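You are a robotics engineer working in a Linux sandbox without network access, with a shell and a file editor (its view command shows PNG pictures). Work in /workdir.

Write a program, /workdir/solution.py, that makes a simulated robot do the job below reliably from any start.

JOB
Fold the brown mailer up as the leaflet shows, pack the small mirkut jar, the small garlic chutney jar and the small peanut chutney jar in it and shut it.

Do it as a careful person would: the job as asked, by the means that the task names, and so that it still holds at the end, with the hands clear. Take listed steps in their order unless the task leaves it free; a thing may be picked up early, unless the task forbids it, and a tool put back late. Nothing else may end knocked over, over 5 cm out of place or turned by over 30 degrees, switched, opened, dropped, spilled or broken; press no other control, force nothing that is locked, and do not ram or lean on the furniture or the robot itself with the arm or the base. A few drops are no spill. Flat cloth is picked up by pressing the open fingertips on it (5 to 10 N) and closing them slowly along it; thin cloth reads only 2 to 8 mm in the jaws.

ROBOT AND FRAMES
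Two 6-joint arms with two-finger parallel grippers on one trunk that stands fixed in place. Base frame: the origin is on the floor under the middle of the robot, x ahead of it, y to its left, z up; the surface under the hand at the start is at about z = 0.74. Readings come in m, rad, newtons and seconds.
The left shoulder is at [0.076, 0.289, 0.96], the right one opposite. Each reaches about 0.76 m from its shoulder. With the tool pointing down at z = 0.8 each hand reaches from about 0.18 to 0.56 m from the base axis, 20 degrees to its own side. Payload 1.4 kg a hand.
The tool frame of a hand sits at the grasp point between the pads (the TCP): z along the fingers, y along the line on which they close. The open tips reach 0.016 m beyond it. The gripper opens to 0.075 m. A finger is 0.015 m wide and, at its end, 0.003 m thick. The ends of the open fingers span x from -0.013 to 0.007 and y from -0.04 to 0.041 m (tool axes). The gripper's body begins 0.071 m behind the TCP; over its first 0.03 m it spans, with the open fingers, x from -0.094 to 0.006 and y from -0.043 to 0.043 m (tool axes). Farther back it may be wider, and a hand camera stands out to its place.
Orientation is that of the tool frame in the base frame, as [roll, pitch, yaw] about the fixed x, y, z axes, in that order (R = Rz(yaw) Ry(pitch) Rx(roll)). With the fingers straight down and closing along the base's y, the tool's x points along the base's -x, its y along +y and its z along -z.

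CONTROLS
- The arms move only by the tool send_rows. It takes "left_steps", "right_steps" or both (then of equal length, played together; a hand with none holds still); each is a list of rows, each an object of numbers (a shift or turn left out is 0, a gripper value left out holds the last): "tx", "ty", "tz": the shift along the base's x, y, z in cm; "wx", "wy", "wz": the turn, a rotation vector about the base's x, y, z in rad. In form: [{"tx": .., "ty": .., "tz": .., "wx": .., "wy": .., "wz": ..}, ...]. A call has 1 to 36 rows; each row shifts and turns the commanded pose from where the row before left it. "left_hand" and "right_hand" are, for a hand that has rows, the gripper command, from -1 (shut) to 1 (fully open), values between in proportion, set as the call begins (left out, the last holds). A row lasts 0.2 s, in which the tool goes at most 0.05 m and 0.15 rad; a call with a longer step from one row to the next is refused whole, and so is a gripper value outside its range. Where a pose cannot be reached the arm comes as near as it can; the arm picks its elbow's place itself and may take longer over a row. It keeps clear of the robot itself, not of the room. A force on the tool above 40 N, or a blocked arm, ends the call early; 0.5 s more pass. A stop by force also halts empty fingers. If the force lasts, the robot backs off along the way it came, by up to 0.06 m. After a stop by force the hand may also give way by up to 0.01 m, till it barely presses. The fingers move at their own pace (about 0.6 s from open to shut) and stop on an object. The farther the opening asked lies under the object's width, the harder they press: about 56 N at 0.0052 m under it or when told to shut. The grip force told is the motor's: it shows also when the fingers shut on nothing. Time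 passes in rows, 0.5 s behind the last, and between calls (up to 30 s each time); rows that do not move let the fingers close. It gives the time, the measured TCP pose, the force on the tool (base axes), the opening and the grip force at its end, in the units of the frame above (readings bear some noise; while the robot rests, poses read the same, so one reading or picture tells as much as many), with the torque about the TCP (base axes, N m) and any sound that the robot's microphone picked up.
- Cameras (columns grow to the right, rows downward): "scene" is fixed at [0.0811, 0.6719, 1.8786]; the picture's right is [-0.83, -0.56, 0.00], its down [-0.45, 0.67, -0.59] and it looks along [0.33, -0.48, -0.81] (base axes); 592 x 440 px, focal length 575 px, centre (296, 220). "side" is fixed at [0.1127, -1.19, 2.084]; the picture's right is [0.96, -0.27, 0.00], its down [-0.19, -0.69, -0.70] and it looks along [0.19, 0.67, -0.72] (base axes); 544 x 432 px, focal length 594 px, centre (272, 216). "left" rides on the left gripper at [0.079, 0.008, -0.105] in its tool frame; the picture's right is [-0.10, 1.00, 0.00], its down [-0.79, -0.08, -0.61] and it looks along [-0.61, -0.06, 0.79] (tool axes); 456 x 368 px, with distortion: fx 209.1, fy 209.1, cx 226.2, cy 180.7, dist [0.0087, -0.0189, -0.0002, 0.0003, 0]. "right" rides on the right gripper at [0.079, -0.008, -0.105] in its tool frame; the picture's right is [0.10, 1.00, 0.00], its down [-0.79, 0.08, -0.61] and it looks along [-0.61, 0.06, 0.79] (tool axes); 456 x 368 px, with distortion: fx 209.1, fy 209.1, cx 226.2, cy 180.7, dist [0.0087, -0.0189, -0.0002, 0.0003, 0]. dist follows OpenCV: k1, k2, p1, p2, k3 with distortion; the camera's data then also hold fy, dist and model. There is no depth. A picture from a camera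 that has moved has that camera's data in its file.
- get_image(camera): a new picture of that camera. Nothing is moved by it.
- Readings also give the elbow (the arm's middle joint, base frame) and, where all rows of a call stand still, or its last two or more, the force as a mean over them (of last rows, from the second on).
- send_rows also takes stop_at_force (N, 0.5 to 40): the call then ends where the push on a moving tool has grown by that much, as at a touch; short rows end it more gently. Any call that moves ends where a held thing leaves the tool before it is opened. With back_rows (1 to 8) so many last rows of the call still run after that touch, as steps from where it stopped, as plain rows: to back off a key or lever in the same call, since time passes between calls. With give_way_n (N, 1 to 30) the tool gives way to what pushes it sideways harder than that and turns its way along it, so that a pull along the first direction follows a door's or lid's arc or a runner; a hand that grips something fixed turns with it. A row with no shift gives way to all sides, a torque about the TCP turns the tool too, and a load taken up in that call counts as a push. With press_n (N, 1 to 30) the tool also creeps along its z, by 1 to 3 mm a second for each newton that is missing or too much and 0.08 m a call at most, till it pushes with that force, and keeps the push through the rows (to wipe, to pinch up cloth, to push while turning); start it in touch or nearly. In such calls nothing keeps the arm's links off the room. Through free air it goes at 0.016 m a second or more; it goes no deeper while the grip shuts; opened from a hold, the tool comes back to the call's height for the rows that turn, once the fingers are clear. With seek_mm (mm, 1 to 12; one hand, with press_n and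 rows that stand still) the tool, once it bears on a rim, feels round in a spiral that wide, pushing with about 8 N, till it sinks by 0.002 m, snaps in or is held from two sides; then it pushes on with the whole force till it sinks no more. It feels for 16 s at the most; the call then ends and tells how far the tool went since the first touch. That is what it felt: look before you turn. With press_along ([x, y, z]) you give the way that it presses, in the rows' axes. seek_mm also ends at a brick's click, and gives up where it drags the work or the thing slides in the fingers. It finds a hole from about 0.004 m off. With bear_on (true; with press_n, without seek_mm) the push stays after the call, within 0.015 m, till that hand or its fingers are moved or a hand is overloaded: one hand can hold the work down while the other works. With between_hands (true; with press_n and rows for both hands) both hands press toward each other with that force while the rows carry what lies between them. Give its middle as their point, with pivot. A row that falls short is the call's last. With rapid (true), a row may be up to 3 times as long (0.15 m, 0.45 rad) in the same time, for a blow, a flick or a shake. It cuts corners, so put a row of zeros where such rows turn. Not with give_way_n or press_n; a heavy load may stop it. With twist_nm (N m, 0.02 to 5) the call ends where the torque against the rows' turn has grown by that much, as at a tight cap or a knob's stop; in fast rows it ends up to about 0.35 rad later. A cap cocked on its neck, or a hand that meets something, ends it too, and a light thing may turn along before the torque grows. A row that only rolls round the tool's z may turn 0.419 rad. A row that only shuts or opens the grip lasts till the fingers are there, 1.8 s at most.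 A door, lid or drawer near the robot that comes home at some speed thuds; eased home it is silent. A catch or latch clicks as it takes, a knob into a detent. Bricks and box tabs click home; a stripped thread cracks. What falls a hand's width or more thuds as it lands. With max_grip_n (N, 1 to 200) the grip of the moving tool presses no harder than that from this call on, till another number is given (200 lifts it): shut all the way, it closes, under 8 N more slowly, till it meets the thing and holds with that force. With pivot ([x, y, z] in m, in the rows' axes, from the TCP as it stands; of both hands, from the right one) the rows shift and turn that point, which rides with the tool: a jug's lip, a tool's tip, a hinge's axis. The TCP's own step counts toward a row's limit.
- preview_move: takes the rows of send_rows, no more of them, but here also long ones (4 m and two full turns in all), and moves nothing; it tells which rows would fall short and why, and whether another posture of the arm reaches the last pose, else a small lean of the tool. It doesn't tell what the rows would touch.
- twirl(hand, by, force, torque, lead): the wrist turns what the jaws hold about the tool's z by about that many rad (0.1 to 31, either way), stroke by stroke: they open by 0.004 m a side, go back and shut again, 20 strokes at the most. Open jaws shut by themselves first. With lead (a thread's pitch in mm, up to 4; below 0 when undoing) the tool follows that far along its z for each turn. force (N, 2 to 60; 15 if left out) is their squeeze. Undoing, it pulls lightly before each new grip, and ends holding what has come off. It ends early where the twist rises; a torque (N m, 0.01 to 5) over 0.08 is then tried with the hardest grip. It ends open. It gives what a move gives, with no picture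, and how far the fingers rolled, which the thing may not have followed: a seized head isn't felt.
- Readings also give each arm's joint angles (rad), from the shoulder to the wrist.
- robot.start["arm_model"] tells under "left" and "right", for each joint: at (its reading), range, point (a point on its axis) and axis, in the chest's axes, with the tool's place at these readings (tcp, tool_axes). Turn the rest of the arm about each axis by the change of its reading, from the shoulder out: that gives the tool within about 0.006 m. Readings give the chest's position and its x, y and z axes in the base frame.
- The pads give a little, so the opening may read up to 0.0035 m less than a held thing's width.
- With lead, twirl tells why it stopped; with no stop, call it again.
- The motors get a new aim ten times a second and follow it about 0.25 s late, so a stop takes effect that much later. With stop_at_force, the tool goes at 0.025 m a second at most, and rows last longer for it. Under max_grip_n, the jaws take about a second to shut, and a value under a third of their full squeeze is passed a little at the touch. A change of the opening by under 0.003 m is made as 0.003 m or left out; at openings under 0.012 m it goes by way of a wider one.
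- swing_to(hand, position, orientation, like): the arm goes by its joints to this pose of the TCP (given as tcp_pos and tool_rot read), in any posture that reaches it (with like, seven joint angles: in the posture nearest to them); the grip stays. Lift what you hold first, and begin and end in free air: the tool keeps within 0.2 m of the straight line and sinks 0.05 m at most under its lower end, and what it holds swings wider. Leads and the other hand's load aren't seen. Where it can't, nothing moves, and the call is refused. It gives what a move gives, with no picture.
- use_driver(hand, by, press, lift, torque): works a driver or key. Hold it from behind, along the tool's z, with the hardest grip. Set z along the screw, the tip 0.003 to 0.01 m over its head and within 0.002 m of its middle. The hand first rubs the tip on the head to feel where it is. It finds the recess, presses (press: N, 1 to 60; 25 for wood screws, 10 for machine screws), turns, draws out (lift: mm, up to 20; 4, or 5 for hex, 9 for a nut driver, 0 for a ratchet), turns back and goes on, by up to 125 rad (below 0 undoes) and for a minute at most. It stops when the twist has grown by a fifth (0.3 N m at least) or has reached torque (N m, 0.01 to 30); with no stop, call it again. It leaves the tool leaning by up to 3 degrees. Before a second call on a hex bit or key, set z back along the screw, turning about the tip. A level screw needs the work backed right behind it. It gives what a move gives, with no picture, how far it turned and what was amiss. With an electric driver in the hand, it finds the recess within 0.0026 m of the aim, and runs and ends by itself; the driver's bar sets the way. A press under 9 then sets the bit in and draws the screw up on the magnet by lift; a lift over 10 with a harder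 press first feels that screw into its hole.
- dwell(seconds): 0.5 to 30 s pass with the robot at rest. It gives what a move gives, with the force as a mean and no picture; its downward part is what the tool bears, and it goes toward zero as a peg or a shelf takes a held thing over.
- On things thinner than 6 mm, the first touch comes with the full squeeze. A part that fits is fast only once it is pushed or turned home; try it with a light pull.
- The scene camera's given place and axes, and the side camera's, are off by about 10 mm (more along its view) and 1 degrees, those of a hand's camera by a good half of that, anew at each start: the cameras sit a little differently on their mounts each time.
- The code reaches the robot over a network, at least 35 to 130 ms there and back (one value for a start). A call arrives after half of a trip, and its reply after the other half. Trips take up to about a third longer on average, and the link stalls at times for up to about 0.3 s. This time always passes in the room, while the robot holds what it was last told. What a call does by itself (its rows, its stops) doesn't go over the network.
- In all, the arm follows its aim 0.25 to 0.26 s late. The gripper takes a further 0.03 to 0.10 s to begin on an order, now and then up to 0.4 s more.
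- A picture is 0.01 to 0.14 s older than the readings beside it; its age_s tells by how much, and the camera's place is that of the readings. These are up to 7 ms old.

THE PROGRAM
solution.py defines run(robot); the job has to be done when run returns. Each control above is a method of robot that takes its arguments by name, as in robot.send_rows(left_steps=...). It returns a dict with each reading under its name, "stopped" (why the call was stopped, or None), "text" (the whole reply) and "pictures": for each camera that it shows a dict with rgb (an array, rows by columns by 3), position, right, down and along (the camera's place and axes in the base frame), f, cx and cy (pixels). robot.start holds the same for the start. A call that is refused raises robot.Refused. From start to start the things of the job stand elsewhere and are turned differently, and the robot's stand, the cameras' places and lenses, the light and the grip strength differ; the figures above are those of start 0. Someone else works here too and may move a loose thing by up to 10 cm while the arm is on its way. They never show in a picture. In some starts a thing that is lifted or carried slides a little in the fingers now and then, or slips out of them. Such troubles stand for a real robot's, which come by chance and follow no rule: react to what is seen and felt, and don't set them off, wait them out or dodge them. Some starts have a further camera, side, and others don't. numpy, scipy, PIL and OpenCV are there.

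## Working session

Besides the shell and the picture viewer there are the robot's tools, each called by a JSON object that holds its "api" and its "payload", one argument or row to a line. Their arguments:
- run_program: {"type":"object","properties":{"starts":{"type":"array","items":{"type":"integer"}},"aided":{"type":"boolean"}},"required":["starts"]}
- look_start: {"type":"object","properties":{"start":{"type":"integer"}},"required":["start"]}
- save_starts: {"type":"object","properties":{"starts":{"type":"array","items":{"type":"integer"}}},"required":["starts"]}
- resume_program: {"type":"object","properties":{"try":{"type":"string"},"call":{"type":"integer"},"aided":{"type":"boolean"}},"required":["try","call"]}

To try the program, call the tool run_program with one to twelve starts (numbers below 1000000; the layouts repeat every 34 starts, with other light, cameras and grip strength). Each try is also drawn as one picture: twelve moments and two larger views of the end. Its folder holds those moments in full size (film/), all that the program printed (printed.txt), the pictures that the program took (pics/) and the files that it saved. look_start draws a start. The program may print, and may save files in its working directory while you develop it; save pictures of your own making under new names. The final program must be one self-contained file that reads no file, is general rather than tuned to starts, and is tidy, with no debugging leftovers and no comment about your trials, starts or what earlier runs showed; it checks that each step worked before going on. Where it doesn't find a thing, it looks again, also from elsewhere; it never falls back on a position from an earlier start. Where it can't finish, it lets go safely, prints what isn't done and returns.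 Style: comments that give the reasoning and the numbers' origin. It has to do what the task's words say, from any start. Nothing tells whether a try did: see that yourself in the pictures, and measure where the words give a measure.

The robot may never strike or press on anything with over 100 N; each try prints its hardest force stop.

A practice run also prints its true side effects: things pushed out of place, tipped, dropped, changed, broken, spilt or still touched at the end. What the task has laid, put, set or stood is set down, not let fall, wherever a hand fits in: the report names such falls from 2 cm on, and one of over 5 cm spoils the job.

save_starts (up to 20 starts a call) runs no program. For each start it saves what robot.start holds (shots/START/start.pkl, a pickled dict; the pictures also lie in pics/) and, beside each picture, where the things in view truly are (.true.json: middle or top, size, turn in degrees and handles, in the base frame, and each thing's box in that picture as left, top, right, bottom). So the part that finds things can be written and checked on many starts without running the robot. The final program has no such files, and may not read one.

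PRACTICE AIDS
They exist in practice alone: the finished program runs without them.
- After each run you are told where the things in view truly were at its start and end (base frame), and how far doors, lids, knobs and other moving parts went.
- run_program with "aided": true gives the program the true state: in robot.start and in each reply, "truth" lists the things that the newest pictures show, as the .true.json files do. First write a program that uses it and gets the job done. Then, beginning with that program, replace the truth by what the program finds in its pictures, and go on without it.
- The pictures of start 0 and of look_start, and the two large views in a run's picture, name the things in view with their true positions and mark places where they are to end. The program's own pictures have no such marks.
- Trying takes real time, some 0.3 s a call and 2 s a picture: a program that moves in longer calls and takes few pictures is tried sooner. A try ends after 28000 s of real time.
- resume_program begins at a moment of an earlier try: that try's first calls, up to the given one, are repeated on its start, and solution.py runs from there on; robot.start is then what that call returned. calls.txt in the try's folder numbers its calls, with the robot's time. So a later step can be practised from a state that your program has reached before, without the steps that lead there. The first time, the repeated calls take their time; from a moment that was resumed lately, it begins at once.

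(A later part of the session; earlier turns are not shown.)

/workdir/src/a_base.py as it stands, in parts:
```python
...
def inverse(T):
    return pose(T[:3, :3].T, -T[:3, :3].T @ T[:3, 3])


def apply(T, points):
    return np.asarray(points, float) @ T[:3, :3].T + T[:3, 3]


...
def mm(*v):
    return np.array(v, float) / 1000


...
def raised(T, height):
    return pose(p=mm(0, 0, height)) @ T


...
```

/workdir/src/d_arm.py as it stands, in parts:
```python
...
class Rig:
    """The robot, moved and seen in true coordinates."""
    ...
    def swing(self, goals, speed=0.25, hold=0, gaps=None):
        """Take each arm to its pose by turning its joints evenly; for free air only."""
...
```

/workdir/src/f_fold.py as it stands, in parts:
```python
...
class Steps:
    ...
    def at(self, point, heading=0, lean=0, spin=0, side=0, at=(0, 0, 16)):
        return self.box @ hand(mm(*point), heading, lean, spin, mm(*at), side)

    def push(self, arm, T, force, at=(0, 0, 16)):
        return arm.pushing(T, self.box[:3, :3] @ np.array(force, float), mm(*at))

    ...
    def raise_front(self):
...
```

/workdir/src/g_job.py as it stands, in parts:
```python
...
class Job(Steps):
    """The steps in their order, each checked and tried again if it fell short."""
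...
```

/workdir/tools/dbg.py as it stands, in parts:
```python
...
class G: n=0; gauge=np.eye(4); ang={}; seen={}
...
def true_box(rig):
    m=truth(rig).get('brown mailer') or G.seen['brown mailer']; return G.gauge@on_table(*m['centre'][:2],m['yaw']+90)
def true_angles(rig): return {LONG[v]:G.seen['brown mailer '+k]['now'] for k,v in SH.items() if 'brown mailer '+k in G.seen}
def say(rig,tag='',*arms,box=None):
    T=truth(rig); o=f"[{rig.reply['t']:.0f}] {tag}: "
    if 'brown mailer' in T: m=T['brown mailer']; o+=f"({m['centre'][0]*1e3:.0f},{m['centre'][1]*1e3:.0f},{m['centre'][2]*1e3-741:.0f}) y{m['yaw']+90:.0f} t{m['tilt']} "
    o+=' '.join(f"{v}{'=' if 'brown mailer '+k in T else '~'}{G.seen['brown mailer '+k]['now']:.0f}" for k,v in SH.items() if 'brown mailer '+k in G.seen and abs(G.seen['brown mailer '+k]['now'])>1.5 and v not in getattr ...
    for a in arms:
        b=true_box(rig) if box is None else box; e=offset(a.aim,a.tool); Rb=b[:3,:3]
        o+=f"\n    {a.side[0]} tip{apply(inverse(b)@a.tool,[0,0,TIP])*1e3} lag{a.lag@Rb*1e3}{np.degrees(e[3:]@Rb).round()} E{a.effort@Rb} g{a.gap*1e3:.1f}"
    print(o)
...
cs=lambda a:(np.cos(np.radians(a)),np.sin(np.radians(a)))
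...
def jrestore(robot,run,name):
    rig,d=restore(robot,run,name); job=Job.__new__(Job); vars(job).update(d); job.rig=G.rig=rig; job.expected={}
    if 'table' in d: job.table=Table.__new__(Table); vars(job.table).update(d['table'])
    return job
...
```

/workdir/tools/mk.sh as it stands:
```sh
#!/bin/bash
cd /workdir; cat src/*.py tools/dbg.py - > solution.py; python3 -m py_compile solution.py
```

{"api": "run_program", "payload": {
  "starts": [47,51,63,57,55,48],
  "aided": true
}}

```text
start 47: the program ran to its end; ended at 1103 s after 1186 calls; force stops 2, the hardest at 40 N; side effects: none; picture: runs/076_start47/film.png
truly, at the start (base frame, m): brown mailer middle [0.353, 0.22, 0.741], turned -26.0 degrees; small mirkut jar middle [0.263, -0.163, 0.766], turned -83.0 degrees; brown mailer inside top [0.354, 0.223, 0.743], turned -26.0 degrees; small garlic chutney jar middle [0.343, -0.182, 0.766], turned -83.0 degrees; small peanut chutney jar middle [0.423, -0.2, 0.766], turned -83.0 degrees; rice tin middle [0.315, -0.585, 0.762], turned -90.0 degrees; top lunch tin middle [0.455, -0.585, 0.762], turned -90.0 degrees; brown mailer front wall middle [0.313, 0.14, 0.741], turned to 0.0 degrees (shut 90.0, open 0.0); brown mailer left front ear middle [0.206, 0.194, 0.741], turned to -0.0 degrees (shut 90.0, open 0.0); brown mailer right front ear middle [0.421, 0.087, 0.741], turned to -0.0 degrees (shut 90.0, open 0.0); brown mailer left outer wall middle [0.234, 0.279, 0.741], turned to -0.0 degrees (shut 90.0, open 0.0); brown mailer left wall top middle [0.201, 0.295, 0.741], turned to -0.0 degrees (shut 90.0, open 0.0); napkin middle [0.387, -0.815, 0.765], its own corners [[0.425, -0.811, 0.741], [0.445, -0.897, 0.741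], [0.422, -0.828, 0.79], [0.344, -0.716, 0.742]], 20% lying open; brown mailer left inner wall middle [0.169, 0.311, 0.741], turned to -0.0 degrees (shut 90.0, open 0.0); brown mailer right outer wall middle [0.471, 0.161, 0.741], turned to -0.0 degrees (shut 90.0, open 0.0); mirkut pot middle [0.57, -0.71, 0.752], turned -90.0 degrees
truly, at the end (base frame, m): brown mailer middle [0.416, 0.133, 0.741], turned -83.0 degrees; brown mailer inside top [0.42, 0.134, 0.743], turned -83.0 degrees; small garlic chutney jar middle [0.416, 0.14, 0.765], turned 9.0 degrees; small peanut chutney jar middle [0.42, 0.092, 0.765], turned 10.0 degrees; rice tin middle [0.315, -0.585, 0.762], turned -90.0 degrees; top lunch tin middle [0.455, -0.585, 0.762], turned -90.0 degrees; brown mailer left wall top middle [0.405, 0.228, 0.809], turned to 90.0 degrees (shut 90.0, open 0.0); brown mailer left front ear middle [0.373, 0.224, 0.774], turned to 89.5 degrees (shut 90.0, open 0.0); brown mailer left outer wall middle [0.405, 0.231, 0.775], turned to 89.6 degrees (shut 90.0, open 0.0); brown mailer left inner wall middle [0.405, 0.224, 0.776], turned to 89.4 degrees (shut 90.0, open 0.0); brown mailer left lid wing middle [0.407, 0.218, 0.782], turned to 94.1 degrees (shut 90.0, open 0.0); brown mailer left back ear middle [0.435, 0.231, 0.773], turned to 89.5 degrees (shut 90.0, open 0.0); jar tray middle [0.342, -0.183, 0.747], turned -13.0 degrees; brown mailer lid middle [0.416, 0.133, 0.806], turned to 91.2 degrees (shut 90.0, open 0.0); brown mailer front wall middle [0.359, 0.127, 0.775], turned to 89.2 degrees (shut 90.0, open 0.0); brown mailer tuck flap middle [0.362, 0.127, 0.774], turned to 88.4 degrees (shut 90.0, open 0.0)
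truly, parts that move: brown mailer front wall turns from 90 (shut) to 0 (open) degrees: 0 at the start, -0.6 to 147.5 on the way, 89.2 at the end; brown mailer left front ear turns from 90 (shut) to 0 (open) degrees: -0 at the start, -29.4 to 144.2 on the way, 89.5 at the end; brown mailer right front ear turns from 90 (shut) to 0 (open) degrees: -0 at the start, -29.4 to 144.2 on the way, 89.5 at the end; brown mailer left outer wall turns from 90 (shut) to 0 (open) degrees: -0 at the start, -0 to 90.4 on the way, 89.6 at the end; brown mailer left wall top turns from 90 (shut) to 0 (open) degrees: -0 at the start, -0 to 99.4 on the way, 90 at the end; brown mailer left inner wall turns from 90 (shut) to 0 (open) degrees: -0 at the start, -0 to 105.8 on the way, 89.4 at the end; brown mailer right outer wall turns from 90 (shut) to 0 (open) degrees: -0 at the start, -0.6 to 90.4 on the way, 89.6 at the end; brown mailer left lid wing turns from 90 (shut) to 0 (open) degrees: 0 at the start, 0 to 172 on the way, 94.1 at the end
drag: (416,133,0) y7 t0 L~91 rW=95 lW~94 T=88
    r tip[ -69.5 -332.9    6. ] lag[-2.5  4.4  0.3][ 1.  1. -0.] E[-0.5  1.7 -0.7] g2.5
[1092] drag: (416,133,0) y7 t0 L=91 rW=95 lW~94 T=88
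    r tip[ -75.5 -302.6    5.5] lag[-0.6  0.2  0.8][0. 1. 0.] E[-0.4  0.9 -0.5] g2.5
[1093] drag: (416,133,0) y7 t0 L=91 rW=95 lW~94 T=88
    r tip[ -81.4 -275.6    5.5] lag[ 1.3 -0.7  0.8][0. 0. 0.] E[-0.1  0.5 -0.7] g2.5
[1094] drag: (416,133,0) y7 t0 L=91 rW=95 lW~94 T=88
    r tip[ -84.7 -250.6    5.3] lag[0.4 0.5 1. ][0. 1. 0.] E[-0.3  0.7 -0.6] g2.5
   tray [ 344.3 -190.3] -15 err [-1.9 -0.1 -0.4]
DONE

start 51: the program ran to its end; ended at 1053 s after 993 calls; force stops 1, the hardest at 40 N; side effects: none; picture: runs/076_start51/film.png
truly, at the start (base frame, m): brown mailer middle [0.473, 0.137, 0.741], turned -89.0 degrees; small mirkut jar middle [0.578, -0.253, 0.766], turned -71.0 degrees; brown mailer inside top [0.477, 0.137, 0.743], turned -89.0 degrees; small garlic chutney jar middle [0.659, -0.255, 0.766], turned -71.0 degrees; small peanut chutney jar middle [0.741, -0.256, 0.766], turned -71.0 degrees; brown mailer right front ear middle [0.388, 0.015, 0.741], turned to -0.0 degrees (shut 90.0, open 0.0); brown mailer front wall middle [0.383, 0.135, 0.741], turned to 0.0 degrees (shut 90.0, open 0.0); brown mailer right inner wall middle [0.478, -0.068, 0.741], turned to 0.0 degrees (shut 90.0, open 0.0); brown mailer right outer wall middle [0.476, 0.005, 0.741], turned to -0.0 degrees (shut 90.0, open 0.0); brown mailer right wall top middle [0.477, -0.032, 0.741], turned to 0.0 degrees (shut 90.0, open 0.0); brown mailer left front ear middle [0.381, 0.255, 0.741], turned to -0.0 degrees (shut 90.0, open 0.0); jar tray middle [0.659, -0.255, 0.747], turned -1.0 degrees; brown mailer left outer wall middle [0.47, 0.269, 0.741], turned to -0.0 degrees (shut 90.0, open 0.0); brown mailer right back ear middle [0.565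, 0.019, 0.741], turned to 0.0 degrees (shut 90.0, open 0.0); brown mailer back wall middle [0.563, 0.139, 0.741], turned to -0.0 degrees (shut 90.0, open 0.0); brown mailer left wall top middle [0.469, 0.306, 0.741], turned to 0.0 degrees (shut 90.0, open 0.0)
truly, at the end (base frame, m): brown mailer middle [0.419, 0.121, 0.741], turned -88.0 degrees; small mirkut jar middle [0.417, 0.173, 0.765], turned 16.0 degrees; brown mailer inside top [0.423, 0.121, 0.743], turned -88.0 degrees; small garlic chutney jar middle [0.419, 0.125, 0.765], turned 18.0 degrees; small peanut chutney jar middle [0.418, 0.076, 0.765], turned 18.0 degrees; brown mailer left wall top middle [0.417, 0.216, 0.809], turned to 90.2 degrees (shut 90.0, open 0.0); brown mailer left front ear middle [0.385, 0.215, 0.774], turned to 89.5 degrees (shut 90.0, open 0.0); rice tin middle [0.465, -0.635, 0.762], turned -90.0 degrees; brown mailer left outer wall middle [0.417, 0.219, 0.775], turned to 89.6 degrees (shut 90.0, open 0.0); brown mailer left inner wall middle [0.417, 0.212, 0.776], turned to 89.2 degrees (shut 90.0, open 0.0); brown mailer left lid wing middle [0.418, 0.205, 0.782], turned to 97.3 degrees (shut 90.0, open 0.0); brown mailer left back ear middle [0.447, 0.217, 0.773], turned to 89.5 degrees (shut 90.0, open 0.0); brown mailer front wall middle [0.362, 0.119, 0.775], turned to 89.3 degrees (shut 90.0, open 0.0); brown mailer tuck flap middle [0.365, 0.119, 0.774], turned to 88.3 degrees (shut 90.0, open 0.0); brown mailer lid middle [0.42, 0.121, 0.806], turned to 91.3 degrees (shut 90.0, open 0.0); top lunch tin middle [0.605, -0.635, 0.762], turned -90.0 degrees
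truly, parts that move: brown mailer right front ear turns from 90 (shut) to 0 (open) degrees: -0 at the start, -29.5 to 145 on the way, 89.5 at the end; brown mailer front wall turns from 90 (shut) to 0 (open) degrees: 0 at the start, 0 to 147.5 on the way, 89.3 at the end; brown mailer right inner wall turns from 90 (shut) to 0 (open) degrees: 0 at the start, 0 to 111.3 on the way, 88 at the end; brown mailer right outer wall turns from 90 (shut) to 0 (open) degrees: -0 at the start, -0 to 90.3 on the way, 89.6 at the end; brown mailer right wall top turns from 90 (shut) to 0 (open) degrees: 0 at the start, 0 to 95.1 on the way, 91.4 at the end; brown mailer left front ear turns from 90 (shut) to 0 (open) degrees: -0 at the start, -29.5 to 144.4 on the way, 89.5 at the end; brown mailer left outer wall turns from 90 (shut) to 0 (open) degrees: -0 at the start, -0 to 90.4 on the way, 89.6 at the end; brown mailer right back ear turns from 90 (shut) to 0 (open) degrees: 0 at the start, -27 to 140.6 on the way, 89.5 at the end
,121,0) y2 t0 L~91 rW=98 lW~97 T~88
    r tip[ 158.9 -330.7   13.1] lag[-5.6 -0.1 -3.4][-0.  2.  0.] E[ 1.2  0.  -0.7] g2.3
[1039] drag: (419,121,0) y2 t0 L~91 rW=98 lW~97 T~88
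    r tip[ 184.2 -328.3   12.4] lag[-4.  -1.1 -2.7][-0.  2. -0.] E[ 0.9 -0.2 -0.9] g2.3
[1040] drag: (419,121,0) y2 t0 L~91 rW=98 lW~97 T~88
    r tip[ 206.7 -328.4   11.5] lag[ 0.6  0.3 -1.8][-0.  0.  0.] E[ 2.7  0.1 -1.7] g2.3
[1042] drag: (419,121,0) y2 t0 L~91 rW=98 lW~97 T~88
    r tip[ 234.6 -327.2   11.9] lag[-0.3  0.5 -2.2][-0.  1. -0.] E[ 2.9  0.2 -1.6] g2.3
   tray [ 668.5 -252. ] 0 err [-1.8 -2.7  0.7]
DONE

start 63: the program ran to its end; ended at 453 s after 458 calls; force stops 0; side effects: none; picture: runs/076_start63/film.png
truly, at the start (base frame, m): brown mailer middle [0.456, 0.173, 0.741], turned -60.0 degrees; small mirkut jar middle [0.498, -0.116, 0.766], turned -123.0 degrees; brown mailer inside top [0.46, 0.175, 0.743], turned -60.0 degrees; small garlic chutney jar middle [0.547, -0.181, 0.766], turned -123.0 degrees; small peanut chutney jar middle [0.597, -0.246, 0.766], turned -123.0 degrees; brown mailer front wall middle [0.379, 0.128, 0.741], turned to 0.0 degrees (shut 90.0, open 0.0); brown mailer left front ear middle [0.319, 0.232, 0.741], turned to -0.0 degrees (shut 90.0, open 0.0); jar tray middle [0.547, -0.181, 0.747], turned -53.0 degrees; brown mailer left outer wall middle [0.39, 0.287, 0.741], turned to -0.0 degrees (shut 90.0, open 0.0); brown mailer right front ear middle [0.44, 0.025, 0.741], turned to -0.0 degrees (shut 90.0, open 0.0); brown mailer left wall top middle [0.371, 0.319, 0.741], turned to 0.0 degrees (shut 90.0, open 0.0); brown mailer left inner wall middle [0.353, 0.35, 0.741], turned to 0.0 degrees (shut 90.0, open 0.0); brown mailer right inner wall middle [0.559, -0.005, 0.741], turned to 0.0 degrees (shut 90.0, open 0.0); brown mailer right outer wall middle [0.522, 0.059, 0.741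], turned to -0.0 degrees (shut 90.0, open 0.0); brown mailer right wall top middle [0.541, 0.027, 0.741], turned to 0.0 degrees (shut 90.0, open 0.0); brown mailer back wall middle [0.534, 0.218, 0.741], turned to -0.0 degrees (shut 90.0, open 0.0)
truly, at the end (base frame, m): brown mailer middle [0.412, 0.182, 0.744], turned -73.0 degrees; small mirkut jar middle [0.5, -0.116, 0.766], turned -123.0 degrees; brown mailer inside top [0.416, 0.183, 0.745], turned -73.0 degrees; small garlic chutney jar middle [0.549, -0.181, 0.766], turned -123.0 degrees; small peanut chutney jar middle [0.598, -0.247, 0.766], turned -123.0 degrees; brown mailer left inner wall middle [0.354, 0.379, 0.745], turned to -0.0 degrees (shut 90.0, open 0.0); rice tin middle [0.415, -0.535, 0.762], turned -90.0 degrees; brown mailer left wall top middle [0.364, 0.344, 0.744], turned to -0.0 degrees (shut 90.0, open 0.0); brown mailer left outer wall middle [0.374, 0.309, 0.744], turned to 0.4 degrees (shut 90.0, open 0.0); brown mailer left front ear middle [0.293, 0.272, 0.748], turned to 0.2 degrees (shut 90.0, open 0.0); brown mailer left back ear middle [0.463, 0.322, 0.742], turned to 0.1 degrees (shut 90.0, open 0.0); top lunch tin middle [0.555, -0.535, 0.762], turned -90.0 degrees; brown mailer left lid wing middle [0.551, 0.34, 0.742], turned to 0.1 degrees (shut 90.0, open 0.0); brown mailer front wall middle [0.326, 0.156, 0.748], turned to -0.5 degrees (shut 90.0, open 0.0); brown mailer back wall middle [0.498, 0.208, 0.742], turned to 2.5 degrees (shut 90.0, open 0.0); napkin middle [0.487, -0.765, 0.765], its own corners [[0.525, -0.761, 0.741], [0.545, -0.847, 0.741], [0.522, -0.778, 0.79], [0.444, -0.666, 0.742]], 20% lying open
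truly, parts that move: brown mailer front wall turns from 90 (shut) to 0 (open) degrees: 0 at the start, -0.5 to 11.9 on the way, -0.5 at the end; brown mailer left front ear turns from 90 (shut) to 0 (open) degrees: -0 at the start, -0 to 0.2 on the way, 0.2 at the end; brown mailer left outer wall turns from 90 (shut) to 0 (open) degrees: -0 at the start, -0 to 1.3 on the way, 0.4 at the end; brown mailer right front ear turns from 90 (shut) to 0 (open) degrees: -0 at the start, -0 to -0 on the way, 0 at the end; brown mailer left wall top turns from 90 (shut) to 0 (open) degrees: 0 at the start, 0 to 0 on the way, -0 at the end; brown mailer left inner wall turns from 90 (shut) to 0 (open) degrees: 0 at the start, 0 to 0 on the way, -0 at the end; brown mailer right inner wall turns from 90 (shut) to 0 (open) degrees: 0 at the start, 0 to 0 on the way, -0 at the end; brown mailer right outer wall turns from 90 (shut) to 0 (open) degrees: -0 at the start, -0 to 1.3 on the way, 0.2 at the end
 lag[-3.6  4.8 -0.8][0. 1. 0.] E[-0.4  3.9 -1. ] g2.5
[438] drag: (410,130,3) y9 t2 B~2
    r tip[  36.8 -421.7    6.4] lag[-2.7  1.2 -0.2][-0.  1.  0.] E[-0.6  3.5 -0.8] g2.5
[439] drag: (411,149,3) y11 t2 B~2
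    r tip[  18.8 -420.     6.6] lag[-1.9 -0.1 -0.3][-0.  1. -0.] E[-0.6  3.3 -1. ] g2.5
[440] drag: (412,169,3) y14 t3 B~2
    r tip[  -7.  -415.7    6.3] lag[-0.6 -4.1 -0.1][-0.  0.  1.] E[-0.4  2.  -1. ] g2.5
[442] drag: (412,182,3) y17 t3 B~2
    r tip[ -29.2 -411.     6. ] lag[ 0.4 -0.6  0.2][ 0. -0.  0.] E[-0.1  2.5 -1. ] g2.5
   tray [ 538.  -183.3] -53 err [-1.9  2.7  0.2]
DONE

start 57: the program ran to its end; ended at 428 s after 454 calls; force stops 0; side effects: none; picture: runs/076_start57/film.png
truly, at the start (base frame, m): brown mailer middle [0.414, 0.269, 0.741], turned -83.0 degrees; small mirkut jar middle [0.562, -0.213, 0.766], turned 25.0 degrees; brown mailer inside top [0.418, 0.269, 0.743], turned -83.0 degrees; small garlic chutney jar middle [0.555, -0.132, 0.766], turned 25.0 degrees; small peanut chutney jar middle [0.547, -0.05, 0.766], turned 25.0 degrees; brown mailer front wall middle [0.325, 0.257, 0.741], turned to 0.0 degrees (shut 90.0, open 0.0); brown mailer right front ear middle [0.341, 0.138, 0.741], turned to -0.0 degrees (shut 90.0, open 0.0); rice tin middle [0.415, -0.585, 0.762], turned -90.0 degrees; brown mailer right outer wall middle [0.431, 0.138, 0.741], turned to -0.0 degrees (shut 90.0, open 0.0); brown mailer right wall top middle [0.435, 0.101, 0.741], turned to 0.0 degrees (shut 90.0, open 0.0); brown mailer left front ear middle [0.311, 0.377, 0.741], turned to -0.0 degrees (shut 90.0, open 0.0); brown mailer right inner wall middle [0.44, 0.065, 0.741], turned to 0.0 degrees (shut 90.0, open 0.0); brown mailer back wall middle [0.503, 0.28, 0.741], turned to -0.0 degrees (shut 90.0, open 0.0); brown mailer right back ear middle [0.517, 0.161, 0.741], turned to 0.0 degrees (shut 90.0, open 0.0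); brown mailer left outer wall middle [0.397, 0.4, 0.741], turned to -0.0 degrees (shut 90.0, open 0.0); top lunch tin middle [0.555, -0.585, 0.762], turned -90.0 degrees
truly, at the end (base frame, m): brown mailer middle [0.401, 0.135, 0.742], turned -84.0 degrees; small mirkut jar middle [0.562, -0.217, 0.766], turned 23.0 degrees; brown mailer inside top [0.405, 0.136, 0.743], turned -84.0 degrees; small garlic chutney jar middle [0.557, -0.135, 0.766], turned 23.0 degrees; small peanut chutney jar middle [0.552, -0.054, 0.766], turned 23.0 degrees; rice tin middle [0.415, -0.585, 0.762], turned -90.0 degrees; brown mailer left inner wall middle [0.381, 0.339, 0.742], turned to -0.0 degrees (shut 90.0, open 0.0); brown mailer left wall top middle [0.384, 0.303, 0.742], turned to -0.0 degrees (shut 90.0, open 0.0); brown mailer left front ear middle [0.301, 0.246, 0.742], turned to 0.0 degrees (shut 90.0, open 0.0); brown mailer left outer wall middle [0.388, 0.267, 0.742], turned to 0.0 degrees (shut 90.0, open 0.0); brown mailer left back ear middle [0.477, 0.263, 0.742], turned to 0.1 degrees (shut 90.0, open 0.0); top lunch tin middle [0.555, -0.585, 0.762], turned -90.0 degrees; brown mailer front wall middle [0.311, 0.127, 0.742], turned to 0.1 degrees (shut 90.0, open 0.0); brown mailer left lid wing middle [0.567, 0.264, 0.742], turned to 0.3 degrees (shut 90.0, open 0.0)
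truly, parts that move: brown mailer front wall turns from 90 (shut) to 0 (open) degrees: 0 at the start, 0 to 0.5 on the way, 0.1 at the end; brown mailer right front ear turns from 90 (shut) to 0 (open) degrees: -0 at the start, -0 to -0 on the way, 0 at the end; brown mailer right outer wall turns from 90 (shut) to 0 (open) degrees: -0 at the start, -0 to 0.4 on the way, 0 at the end; brown mailer right wall top turns from 90 (shut) to 0 (open) degrees: 0 at the start, 0 to 0 on the way, -0 at the end; brown mailer left front ear turns from 90 (shut) to 0 (open) degrees: -0 at the start, -0 to -0 on the way, 0 at the end; brown mailer right inner wall turns from 90 (shut) to 0 (open) degrees: 0 at the start, 0 to 0 on the way, -0 at the end; brown mailer back wall turns from 90 (shut) to 0 (open) degrees: -0 at the start, -0 to -0 on the way, -0 at the end; brown mailer right back ear turns from 90 (shut) to 0 (open) degrees: 0 at the start, 0 to 0.1 on the way, 0 at the end
304.     6.9] lag[ 1.5 -0.9 -0.6][ 0. -0.  2.] E[ 0.5  1.2 -1.3] g2.3
[414] drag: (408,117,1) y7 t0 
    r tip[  51.4 -294.3    6.6] lag[ 1.3  2.1 -0.3][ 0. -0.  2.] E[ 0.6  2.  -1.2] g2.3
[415] drag: (408,117,1) y7 t0 
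    r tip[  52.7 -279.7    6.9] lag[ 0.5 -0.1 -0.6][ 0. -0.  1.] E[ 0.7  1.6 -1.2] g2.3
[416] drag: (407,121,1) y7 t0 
    r tip[  53.9 -273.4    6.3] lag[ 0.5  1.9 -0.1][ 0. -0.  2.] E[ 0.6  2.2 -1.1] g2.3
[417] drag: (401,135,0) y6 t0 
    r tip[  64.4 -274.8    6.5] lag[ 0.2  1.9 -0.2][ 0. -0.  1.] E[ 0.6  2.5 -1.1] g2.3
   tray [ 545.1 -137.6] 93 err [-3.2 -3.7 -0. ]
DONE

start 55: the program ran to its end; ended at 987 s after 872 calls; force stops 2, the hardest at 43 N; side effects: none; picture: runs/076_start55/film.png
truly, at the start (base frame, m): brown mailer middle [0.413, -0.023, 0.741], turned -51.0 degrees; small mirkut jar middle [0.352, -0.264, 0.766], turned -166.0 degrees; brown mailer inside top [0.416, -0.021, 0.743], turned -51.0 degrees; small garlic chutney jar middle [0.344, -0.345, 0.766], turned -166.0 degrees; small peanut chutney jar middle [0.336, -0.427, 0.766], turned -166.0 degrees; brown mailer left front ear middle [0.269, 0.014, 0.741], turned to -0.0 degrees (shut 90.0, open 0.0); brown mailer left outer wall middle [0.33, 0.079, 0.741], turned to -0.0 degrees (shut 90.0, open 0.0); jar tray middle [0.344, -0.345, 0.747], turned -96.0 degrees; brown mailer front wall middle [0.343, -0.08, 0.741], turned to 0.0 degrees (shut 90.0, open 0.0); brown mailer left wall top middle [0.307, 0.108, 0.741], turned to 0.0 degrees (shut 90.0, open 0.0); brown mailer left inner wall middle [0.284, 0.136, 0.741], turned to 0.0 degrees (shut 90.0, open 0.0); brown mailer left back ear middle [0.406, 0.126, 0.741], turned to 0.0 degrees (shut 90.0, open 0.0); brown mailer right front ear middle [0.419, -0.172, 0.741], turned to -0.0 degrees (shut 90.0, open 0.0); brown mailer back wall middle [0.483, 0.033, 0.741], turned to -0.0 degrees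 (shut 90.0, open 0.0); brown mailer right outer wall middle [0.496, -0.126, 0.741], turned to -0.0 degrees (shut 90.0, open 0.0); brown mailer left lid wing middle [0.482, 0.176, 0.741], turned to 0.0 degrees (shut 90.0, open 0.0)
truly, at the end (base frame, m): brown mailer middle [0.43, 0.107, 0.741], turned -87.0 degrees; small mirkut jar middle [0.427, 0.161, 0.765], turned -81.0 degrees; brown mailer inside top [0.434, 0.107, 0.743], turned -87.0 degrees; small garlic chutney jar middle [0.431, 0.11, 0.765], turned -64.0 degrees; small peanut chutney jar middle [0.432, 0.061, 0.765], turned -51.0 degrees; jar tray middle [0.345, -0.345, 0.747], turned -96.0 degrees; rice tin middle [0.315, -0.685, 0.762], turned -90.0 degrees; brown mailer left wall top middle [0.425, 0.202, 0.808], turned to 92.5 degrees (shut 90.0, open 0.0); brown mailer left front ear middle [0.393, 0.2, 0.774], turned to 89.5 degrees (shut 90.0, open 0.0); brown mailer left outer wall middle [0.425, 0.205, 0.775], turned to 89.6 degrees (shut 90.0, open 0.0); brown mailer left inner wall middle [0.425, 0.198, 0.775], turned to 86.9 degrees (shut 90.0, open 0.0); brown mailer left lid wing middle [0.427, 0.19, 0.782], turned to 98.4 degrees (shut 90.0, open 0.0); brown mailer left back ear middle [0.456, 0.204, 0.773], turned to 89.5 degrees (shut 90.0, open 0.0); top lunch tin middle [0.455, -0.685, 0.762], turned -90.0 degrees; brown mailer lid middle [0.43, 0.107, 0.806], turned to 91.3 degrees (shut 90.0, open 0.0); brown mailer front wall middle [0.373, 0.104, 0.775], turned to 89.2 degrees (shut 90.0, open 0.0)
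truly, parts that move: brown mailer left front ear turns from 90 (shut) to 0 (open) degrees: -0 at the start, -30.4 to 144.1 on the way, 89.5 at the end; brown mailer left outer wall turns from 90 (shut) to 0 (open) degrees: -0 at the start, -0 to 90.4 on the way, 89.6 at the end; brown mailer front wall turns from 90 (shut) to 0 (open) degrees: 0 at the start, -0.9 to 147.7 on the way, 89.2 at the end; brown mailer left wall top turns from 90 (shut) to 0 (open) degrees: 0 at the start, 0 to 99.4 on the way, 92.5 at the end; brown mailer left inner wall turns from 90 (shut) to 0 (open) degrees: 0 at the start, 0 to 110.2 on the way, 86.9 at the end; brown mailer left back ear turns from 90 (shut) to 0 (open) degrees: 0 at the start, -24.2 to 142.3 on the way, 89.5 at the end; brown mailer right front ear turns from 90 (shut) to 0 (open) degrees: -0 at the start, -30.4 to 144.3 on the way, 89.5 at the end; brown mailer back wall turns from 90 (shut) to 0 (open) degrees: -0 at the start, -0 to 146.5 on the way, 91.1 at the end
1 -0.9][ 0. -0. -0.] E[ 0.2  0.3 -0.3] g0.0
[964] in: (431,107,0) y3 t0 L=73 rW=97 lW=98 T=102
    l tip[-46.8  15.1  83.3] lag[-16.2   5.5 -12.7][1. 4. 0.] E[-1.3  0.2 -1.4] g58.1
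[968] pressed: (430,107,0) y3 t0 L=91 rW=97 lW=98 T=88
    l tip[-58.7  17.4  63.6] lag[-27.8  14.8 -19.2][3. 6. 1.] E[-1.7  0.4 -5.1] g57.7
[974] released: (430,107,0) y3 t0 L=91 rW~97 lW=98 T=88
LOC [978] shut: (422,123,6) L91 T88>112
   jars [(array([-0.2, 54.1, 25. ]), 0), (array([ 1.2,  2.9, 25. ]), 0), (array([ -0.4, -46. ,  25. ]), 0)]
== closed call 867
   tray [ 349.  -330.5] -94 err [-8.5  1.7 -0.1]
DONE

start 48: the program ran to its end; ended at 1068 s after 1098 calls; force stops 1, the hardest at 76 N; side effects: none; picture: runs/076_start48/film.png
truly, at the start (base frame, m): brown mailer middle [0.378, 0.208, 0.741], turned -72.0 degrees; small mirkut jar middle [0.411, -0.312, 0.766], turned 23.0 degrees; brown mailer inside top [0.382, 0.209, 0.743], turned -72.0 degrees; small garlic chutney jar middle [0.406, -0.23, 0.766], turned 23.0 degrees; small peanut chutney jar middle [0.402, -0.148, 0.766], turned 23.0 degrees; jar tray middle [0.406, -0.23, 0.747], turned 93.0 degrees; brown mailer right front ear middle [0.33, 0.067, 0.741], turned to -0.0 degrees (shut 90.0, open 0.0); brown mailer front wall middle [0.293, 0.181, 0.741], turned to 0.0 degrees (shut 90.0, open 0.0); brown mailer right inner wall middle [0.44, 0.012, 0.741], turned to 0.0 degrees (shut 90.0, open 0.0); brown mailer right outer wall middle [0.418, 0.082, 0.741], turned to -0.0 degrees (shut 90.0, open 0.0); brown mailer right wall top middle [0.429, 0.047, 0.741], turned to 0.0 degrees (shut 90.0, open 0.0); brown mailer left front ear middle [0.258, 0.296, 0.741], turned to -0.0 degrees (shut 90.0, open 0.0); brown mailer right back ear middle [0.499, 0.12, 0.741], turned to 0.0 degrees (shut 90.0, open 0.0); brown mailer back wall middle [0.464, 0.235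, 0.741], turned to -0.0 degrees (shut 90.0, open 0.0); brown mailer left outer wall middle [0.339, 0.334, 0.741], turned to -0.0 degrees (shut 90.0, open 0.0); brown mailer left wall top middle [0.328, 0.369, 0.741], turned to 0.0 degrees (shut 90.0, open 0.0)
truly, at the end (base frame, m): brown mailer middle [0.436, 0.129, 0.741], turned -80.0 degrees; small mirkut jar middle [0.438, 0.193, 0.765], turned 133.0 degrees; brown mailer inside top [0.44, 0.13, 0.743], turned -80.0 degrees; small garlic chutney jar middle [0.434, 0.144, 0.766], turned -168.0 degrees; small peanut chutney jar middle [0.403, -0.152, 0.766], turned 22.0 degrees; rice tin middle [0.365, -0.585, 0.762], turned -90.0 degrees; brown mailer left lid wing middle [0.473, 0.25, 0.863], turned to -0.3 degrees (shut 90.0, open 0.0); brown mailer left wall top middle [0.419, 0.223, 0.808], turned to 92.6 degrees (shut 90.0, open 0.0); brown mailer left front ear middle [0.387, 0.217, 0.774], turned to 89.5 degrees (shut 90.0, open 0.0); brown mailer left outer wall middle [0.418, 0.226, 0.775], turned to 89.6 degrees (shut 90.0, open 0.0); brown mailer left inner wall middle [0.419, 0.219, 0.775], turned to 86.8 degrees (shut 90.0, open 0.0); brown mailer left back ear middle [0.45, 0.228, 0.774], turned to 89.5 degrees (shut 90.0, open 0.0); top lunch tin middle [0.505, -0.585, 0.762], turned -90.0 degrees; jar tray middle [0.406, -0.234, 0.747], turned 92.0 degrees; brown mailer tuck flap middle [0.494, 0.14, 0.948], turned to -1.4 degrees (shut 90.0, open 0.0); brown mailer lid middle [0.493, 0.14, 0.863], turned to 0.7 degrees (shut 90.0, open 0.0)
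truly, parts that move: brown mailer right front ear turns from 90 (shut) to 0 (open) degrees: -0 at the start, -33.8 to 144.8 on the way, 89.5 at the end; brown mailer front wall turns from 90 (shut) to 0 (open) degrees: 0 at the start, -0.6 to 148.4 on the way, 89.4 at the end; brown mailer right inner wall turns from 90 (shut) to 0 (open) degrees: 0 at the start, 0 to 111.8 on the way, 93.7 at the end; brown mailer right outer wall turns from 90 (shut) to 0 (open) degrees: -0 at the start, -0 to 90.4 on the way, 89.6 at the end; brown mailer right wall top turns from 90 (shut) to 0 (open) degrees: 0 at the start, 0 to 85.9 on the way, 85.7 at the end; brown mailer left front ear turns from 90 (shut) to 0 (open) degrees: -0 at the start, -33.8 to 144.1 on the way, 89.5 at the end; brown mailer right back ear turns from 90 (shut) to 0 (open) degrees: 0 at the start, -25 to 138.3 on the way, 89.5 at the end; brown mailer back wall turns from 90 (shut) to 0 (open) degrees: -0 at the start, -0 to 146.7 on the way, 89.1 at the end
 B~89 rfe=90 lfe=90 rbe=90 lbe~90 rO=90 rT=86 rI=94 lO~90 lT=93 lI~87
    r tip[-107.5 -374.3    5.1] lag[-0.7  1.   1.2][-0. -0.  0.] E[-1.7  1.4 -0.3] g2.3
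[1056] drag: (436,129,0) y10 t0 F~89 B~89 rfe=90 lfe=90 rbe=90 lbe~90 rO=90 rT=86 rI=94 lO=90 lT=93 lI~87
    r tip[-131.7 -353.3    4.9] lag[ 2.1 -0.6  1.4][-0. -1.  0.] E[-1.4  1.  -0.4] g2.3
[1057] drag: (436,129,0) y10 t0 F~89 B~89 rfe=90 lfe=90 rbe=90 lbe~90 rO=90 rT=86 rI=94 lO=90 lT=93 lI~87
    r tip[-152.7 -334.4    4.7] lag[ 1.6 -0.2  1.6][-0. -1.  1.] E[-1.4  1.  -0.1] g2.3
   tray [ 404.3 -222.8] 94 err [-3.  -1.2  0.3]
DONE
```

```bash
cd /workdir; python3 tools/lg.py 076_start63; python3 tools/lg.py 076_start57;  python3 tools/lg.py 076_start48 | tail -16
```

```text
##### 076_start63
cal [(7, 2.8), (6, 2.0)] t t t m m m m m m cal [(7, 1.9), (6, 2.2)] 
238  (400,123,5) 
278 raise_front (402,121,6) F0 B-0 t0 
322 raise_front (403,119,6) F0 B-0 t0 
365 raise_front (403,119,7) F0 B-0 t0 
408 raise_front (404,117,7) F-0 B2 t2 Not done: folding the mailer, packing the jars, shutting the lid (the front does not stay folded). t t t DONE
##### 076_start57
cal [(7, 2.5), (6, 3.4)] t t[-1.1 -8.3 -0.4] t m m m m m m cal [(7, 3.2), (6, 2.3)] 
227  (398,122,5) 
266 raise_front (399,120,7) F0 B-0 t0 
307 raise_front (399,119,7) F0 B-0 t0 
348 raise_front (398,117,7) F0 B-0 t0 
389 raise_front (397,117,7) F0 B-0 t0 Not done: folding the mailer, packing the jars, shutting the lid (the front does not stay folded). t[-7.2 -2.3 -0.5] t[-7.2 -4.8 -0.5] t DONE
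439 front_ear (400,121,10) F88 rfe83 
475 back_ear (401,121,10) B72 lbe84 
511 front_ear (400,122,10) F88 lfe82 m m 
538 recentre (420,120,3) 
564 lift_side (421,120,3) rO37 rT6>13 rI15>8 
589 square_up (417,123,4) B87 rO33 rI15>10 <row 1 (right hand): the force on the tool passed its limit at 76 N (th> <'click, click'> 
657 side (418,118,3) rfe90 rbe90>84 rO90 rT86>95 rI93 
683 lift_side (418,118,4) lO42 lT6 lI9 <left> <'click, click'> 
731 side (418,119,4) lfe90>85 lbe90 lO90 lT93>102 lI86 j[-6.1 -1.9 0. ] 
766 pack_jar (419,119,4) j <'thud', 'stopped in row 1 (right hand)': 'the held thing left the tool; the commanded pose is now the measured one'> <left> BLOCKED a hand was stopped: stopped in row 1  
793 pack_jar (419,119,4) j[-22.3 2.5 -5. ] 
823 pack_jar (420,121,4) j[-14.7 -23.1 0. ] BLOCKED the jar has slipped 
901 pack_jar (431,135,14) 
903 pack_jar (431,135,14) m m 
928 recentre (419,122,4) 
1025 pack_jar (425,142,12) Not done: packing the jars, shutting the lid (the garlic chutney jar is not in the mailer). t t[-2.9 9.9 0.4] t DONE
```

```bash
cd /workdir; for s in 63 57 55; do python3 tools/lg.py 076_start$s 'raise_front call' 'LOC' | cut -c1-200; grep -A2 gauge runs/076_start$s/printed.txt | tail -3; done;  python3 tools/lg.py 076_start48 'pack_jar_g call' 'Not done' | cut -c1-170 | sed 's/F[=~].*lI[=~][0-9]*//' | head -50
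```

```text
##### 076_start63

== raise_front call 261
[262] lifted: (408,125,1) y7
[267] front gripped: (408,125,1) y7 r tip[-36 -43 89] lag[0 -2 -1] E[0 -0 -0] g0.0
LOC [278] raise_front: (402,121,6) F0 B-0
gauge [-6.3 -3.7  0.   0.   0.  -0.5]
  left 7 [ 0.3  0.3  1.1 -0.   1.1  0.2] [-0.  -4.5  1. ] [-0.  -1.  -0.2]
  right 6 [-0.6  0.8  1.3  1.5 -0.4 -2.9] [-0.   4.5 -0.6] [-0.3 -1.6 -0.4]
##### 076_start57

== raise_front call 261
[250] lifted: (411,120,1) y6
[255] front gripped: (411,120,1) y6 r tip[-36 -44 90] lag[1 -0 -2] E[0 0 -0] g0.0
LOC [266] raise_front: (399,120,7) F0 B-0
gauge [-10.9  -0.2   0.    0.    0.    0.5]
  left 7 [-0.3 -0.2  0.4  2.5 -0.6 -4.3] [-0.  -5.8 -4.2] [ 0.4 -0.4  0.3]
  right 6 [-0.4 -0.2  1.3  2.1 -0.4 -1.3] [-0.   5.9 -1.6] [-0.3 -0.6 -0.3]
##### 076_start55

== raise_front call 161
[206] lifted: (420,106,45) y4 t52 F=5 B=51 rO=2 lO=2
[212] front gripped: (408,105,32) y4 t34 F=63 B=34 rO=2 lO=2 r tip[-32 -44 96] lag[-4 -1 -8] E[-0 0 -2] g2.4
LOC [224] raise_front: (417,118,6) F48 B20 t11
gauge [-7.5 14.7  0.   0.   0.   2.5]
  left 7 [-1.4  0.   1.4  1.7  0.1 -2.3] [-0.  -3.8 -2.2] [ 0.2 -0.9  1. ]
  right 6 [ 0.8  0.7  0.7 -2.2 -1.4 -0.2] [-0.   3.9  2.4] [-0.2 -1.   0.6]
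##### 076_start48

== pack_jar_g call 725
 jar err [-3.4 0.3 0. ]
[775] at jar: (429,106,0) y2  r tip[105 -432 22] lag[1 -1 0] E[0 -0 -1 ] g69.7
[780] lifted: (429,106,0) y2  r tip[104 -432 108] lag[2 -1 -0] E[0 -0 2] g43.5
 STOP stopped in row 1 (right hand): the held thing left the tool
BLOCKED a hand was stopped: stopped in row 1 (right hand): the held thing left the tool
LOC [793] pack_jar: (419,119,4)
== pack_jar_g2 call 763
 jar err [-22.3 2.5 -5. ]
[801] at jar: (429,106,0) y2  r tip[43 -407 23] lag[1 -1 -1] E[0 0 -2] g69.9
[806] lifted: (429,106,0) y2  r tip[44 -406 105] lag[0 -1 2] E[-0 -0 2] g43.0
[816] down: (430,108,1) y2  r tip[0 -1 20] lag[-0 1 -0] E[0 0 -0] g43.0
LOC [823] pack_jar: (420,121,4)
== pack_jar_g3 call 797
 jar err [-14.7 -23.1 0. ]
[885] at jar: (441,123,0) y12  r tip[-2 14 40] lag[-9 -8 -18] E[-0 0 -4] g69.9
[892] lifted: (441,122,0) y12  r tip[-13 7 106] lag[2 -1 1] E[-0 -1 2] g0.0
BLOCKED the jar has slipped
LOC [901] pack_jar: (431,135,14)
LOC [903] pack_jar: (431,135,14)
== pack_jar_g4 call 894
 mailer [430.5 136.5] 14 err [-0.2 1.2 0.3]
[913] down: (441,122,0) y12  l tip[-57 -32 45] lag[0 -0 -1] E[0 0 -0] g36.1
[916] held: (441,122,0) y12  l tip[-57 -32 45] lag[-0 0 -1] E[0 0 -0] g2.5
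[917] drag: (435,118,0) y8  l tip[-56 -32 46] lag[-2 -1 -1 ] E[-0 -0 -0] g2.5
[918] drag: (428,110,0) y2  l tip[-56 -33 46] lag[0 0 -1 ] E[0 -0 -0] g2.5
 mailer [418. 122.] 4 err [-1.1 0.1 -0.1]
LOC [928] recentre: (419,122,4)
LOC [1025] pack_jar: (425,142,12)
Not done: packing the jars, shutting the lid (the garlic chutney jar is not in the mailer).
```

```bash
cd /workdir; cat >> tools/dbg.py <<'E'
def trace(job,*arms):
    "print after every move"
    def move(self,*a,**k):
        o=_mv2(self,*a,**k); say(self,'',*arms); return o
    _mv2=Rig.move; Rig.move=move
E
tools/mk.sh <<'E'
def run(robot):
    job=jrestore(robot,'076_start57','raise_front'); rig=job.rig; trace(job,rig.right,rig.left)
    n=[0]
    def note(self,tag,*a):
        if tag=='lifted': raise SystemExit
    Job.note=note
    try: job.raise_front()
    except SystemExit: pass
    print('\n'*1900)
E
```

```text
(no output)
```

{"api": "resume_program", "payload": {
  "try": "076_start57",
  "call": 261,
  "aided": true
}}

```text
start 57: the program ran to its end; ended at 250 s after 16 calls; force stops 0; side effects: gift tray was pushed out of place; gift box back is still touched; picture: runs/077_start57/film.png
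truly, at the start (base frame, m): brown mailer middle [0.414, 0.269, 0.741], turned -83.0 degrees; small mirkut jar middle [0.562, -0.213, 0.766], turned 25.0 degrees; brown mailer inside top [0.418, 0.269, 0.743], turned -83.0 degrees; small garlic chutney jar middle [0.555, -0.132, 0.766], turned 25.0 degrees; small peanut chutney jar middle [0.547, -0.05, 0.766], turned 25.0 degrees; brown mailer front wall middle [0.325, 0.257, 0.741], turned to 0.0 degrees (shut 90.0, open 0.0); brown mailer right front ear middle [0.341, 0.138, 0.741], turned to -0.0 degrees (shut 90.0, open 0.0); rice tin middle [0.415, -0.585, 0.762], turned -90.0 degrees; brown mailer right outer wall middle [0.431, 0.138, 0.741], turned to -0.0 degrees (shut 90.0, open 0.0); brown mailer right wall top middle [0.435, 0.101, 0.741], turned to 0.0 degrees (shut 90.0, open 0.0); brown mailer left front ear middle [0.311, 0.377, 0.741], turned to -0.0 degrees (shut 90.0, open 0.0); brown mailer right inner wall middle [0.44, 0.065, 0.741], turned to 0.0 degrees (shut 90.0, open 0.0); brown mailer back wall middle [0.503, 0.28, 0.741], turned to -0.0 degrees (shut 90.0, open 0.0); brown mailer right back ear middle [0.517, 0.161, 0.741], turned to 0.0 degrees (shut 90.0, open 0.0); brown mailer left outer wall middle [0.397, 0.4, 0.741], turned to -0.0 degrees (shut 90.0, open 0.0); top lunch tin middle [0.555, -0.585, 0.762], turned -90.0 degrees
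truly, at the end (base frame, m): brown mailer middle [0.409, 0.121, 0.742], turned -84.0 degrees; small mirkut jar middle [0.527, -0.307, 0.766], turned -2.0 degrees; brown mailer inside top [0.413, 0.121, 0.743], turned -84.0 degrees; small garlic chutney jar middle [0.559, -0.231, 0.766], turned -2.0 degrees; small peanut chutney jar middle [0.59, -0.155, 0.766], turned -2.0 degrees; brown mailer back wall middle [0.499, 0.13, 0.741], turned to -0.0 degrees (shut 90.0, open 0.0); brown mailer lid middle [0.587, 0.139, 0.742], turned to 0.1 degrees (shut 90.0, open 0.0); brown mailer left back ear middle [0.485, 0.249, 0.742], turned to 0.1 degrees (shut 90.0, open 0.0); brown mailer left lid wing middle [0.575, 0.25, 0.742], turned to 0.1 degrees (shut 90.0, open 0.0); brown mailer right back ear middle [0.509, 0.011, 0.742], turned to 0.0 degrees (shut 90.0, open 0.0); brown mailer right lid wing middle [0.598, 0.028, 0.742], turned to 0.1 degrees (shut 90.0, open 0.0); brown mailer left outer wall middle [0.396, 0.252, 0.742], turned to 0.1 degrees (shut 90.0, open 0.0); brown mailer tuck flap middle [0.671, 0.148, 0.742], turned to 0.0 degrees (shut 90.0, open 0.0); brown mailer right outer wall middle [0.423, -0.01, 0.742], turned to 0.0 degrees (shut 90.0, open 0.0); brown mailer front wall middle [0.32, 0.112, 0.742], turned to 0.1 degrees (shut 90.0, open 0.0); brown mailer left wall top middle [0.392, 0.289, 0.742], turned to -0.0 degrees (shut 90.0, open 0.0)
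truly, parts that move: brown mailer front wall turns from 90 (shut) to 0 (open) degrees: 0 at the start, 0 to 0.1 on the way, 0.1 at the end; brown mailer right front ear turns from 90 (shut) to 0 (open) degrees: -0 at the start, -0 to -0 on the way, 0 at the end; brown mailer right outer wall turns from 90 (shut) to 0 (open) degrees: -0 at the start, -0 to -0 on the way, 0 at the end; brown mailer right wall top turns from 90 (shut) to 0 (open) degrees: 0 at the start, 0 to 0 on the way, 0 at the end; brown mailer left front ear turns from 90 (shut) to 0 (open) degrees: -0 at the start, -0 to -0 on the way, 0 at the end; brown mailer right inner wall turns from 90 (shut) to 0 (open) degrees: 0 at the start, 0 to 0 on the way, 0 at the end; brown mailer back wall turns from 90 (shut) to 0 (open) degrees: -0 at the start, -0 to -0 on the way, -0 at the end; brown mailer right back ear turns from 90 (shut) to 0 (open) degrees: 0 at the start, 0 to 0 on the way, 0 at the end
 t0 
    r tip[-112.5  -41.4   24.4] lag[-0.5 -0.7 -4.1][-0. -0.  0.] E[ 0.6  0.6 -1.8] g53.6
    l tip[97.3  6.1 -4.8] lag[-119.4   40.3  -77.7][13. 21. -4.] E[-10.7   3.1 -10.8] g0.0
[247] : (409,121,1) y6 t0 
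    r tip[-100.4  -49.     6. ] lag[54.5 17.7 35.4][  4. -11.  -2.] E[ 5.7 -0.6  4.3] g54.5
    l tip[97.4  6.  -4.7] lag[-119.5   40.3  -77.7][13. 21. -4.] E[-10.7   3.1 -10.8] g0.0
[250] : (409,121,1) y6 t0 
    r tip[ -0.6 -36.1 148.5] lag[ 1.8  0.7 -1.6][-0. -0.  0.] E[ 1.   0.5 -0.9] g53.6
    l tip[97.2  5.9 -4.7] lag[-119.3   40.4  -77.7][13. 21. -4.] E[-10.7   3.1 -10.8] g0.0
```

```bash
cd /workdir; python3 tools/lg.py 077 '.' | cut -c1-190
```

```text
##### 077_start57

[230] : (409,122,1) y5 r tip[-105 -45 16] lag[-2 0 -4] E[0 0 -1] g53.6 l tip[107 6 13] lag[-2 -1 -2] E[-0 -0 -1] g0.0
[231] : (409,122,1) y5 r tip[-104 -46 8] lag[-2 1 -3] E[0 1 -1] g53.6 l tip[107 7 6] lag[-2 -2 -3] E[0 -1 -1 ] g0.0
[235] : (408,122,0) y5 r tip[-104 -48 2] lag[1 -4 -11] E[1 1 -4] g53.4 l tip[98 7 -5 ] lag[-120 38 -78] E[-11 3 -11] g0.0
[241] : (409,121,1) y6 r tip[15 -37 120 ] lag[3 -0 -1] E[1 0 -1] g53.6 l tip[97 6 -5] lag[-119 40 -78] E[-11 3 -11] g0.0
[244] : (409,121,1) y6 r tip[-112 -41 24] lag[-0 -1 -4] E[1 1 -2] g53.6 l tip[97 6 -5] lag[-119 40 -78] E[-11 3 -11] g0.0
[247] : (409,121,1) y6 r tip[-100 -49 6 ] lag[54 18 35] E[6 -1 4] g54.5 l tip[97 6 -5] lag[-120 40 -78] E[-11 3 -11] g0.0
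[250] : (409,121,1) y6 r tip[-1 -36 148] lag[2 1 -2] E[1 0 -1] g53.6 l tip[97 6 -5] lag[-119 40 -78] E[-11 3 -11] g0.0
```

```bash
cd /workdir; cat > /tmp/exp.py <<'E'
def run(robot):
    job=self=jrestore(robot,'076_start57','raise_front'); rig=job.rig; left,right=rig.left,rig.right
    pad = (0, 27, 16)
    hold = self.at((105, 5, 3), 0, 10, 0, -30)
    def edge(x, z, lean=5, side=22): return self.at((x, -45, z), 0, lean, 90, side, pad)
    def arc(angle, along, across, lean=5, side=22, radius=180):
        c, s = cs(angle)
        return self.push(right, edge(56.5 - radius * c, radius * s + 2, lean, side), (along * c + across * s, 1, across * c - along * s), pad)
    def show(tag):
        T=inverse(true_box(rig))@right.tool; a=true_angles(rig); t=G.seen['brown mailer']
        print(tag,apply(T,mm(*pad))*1e3,'lean',np.degrees(np.arcsin(T[0,2])).round(),np.degrees(np.arcsin(T[1,2])).round(),'F',round(a['front']),'B',round(a['back']),'ft',right.force,'g',round(right.gap*1e3,1))
    rig.swing({left: raised(hold, 50), right: edge(-135, 50)}, gaps={left: 0, right: 0.054})
    rig.move({left: raised(hold, 8), right: edge(-133, 10)}, speed=0.1)
    rig.move({left: hold}, speed=0.03)
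    rig.move({left: self.push(left, hold, (-7, -5, -28))}, speed=0.06, hold=1)
    for lean,side in ((5,22),(15,22),(12,8)):
        print(lean,side)
        rig.move({right:[raised(right.tool,40),edge(-135,30,lean,side),edge(-133,10,lean,side)]},speed=.1)
        rig.move({right: [edge(-133, 2,lean,side),arc(0,0,-5,lean,side)]}, speed=0.04); show('down')
        for a in ((0,7,-6),(0, 14, -6), (0, 14, -1), (3,14,0),(5, 14, 1), (9,14,2),(14, 14, 2.5)):
            rig.move({right:arc(*a,lean,side)},speed=.06); show(a)
            if apply(inverse(self.box)@right.tool,mm(*pad))[0]>-.09: break
        else:
            rig.move({right:[arc(0,5,0,lean,side),edge(-140,10,lean,side)]},speed=.08)
    print('\n'*1900)
E
tools/mk.sh < /tmp/exp.py
```

```text
(no output)
```

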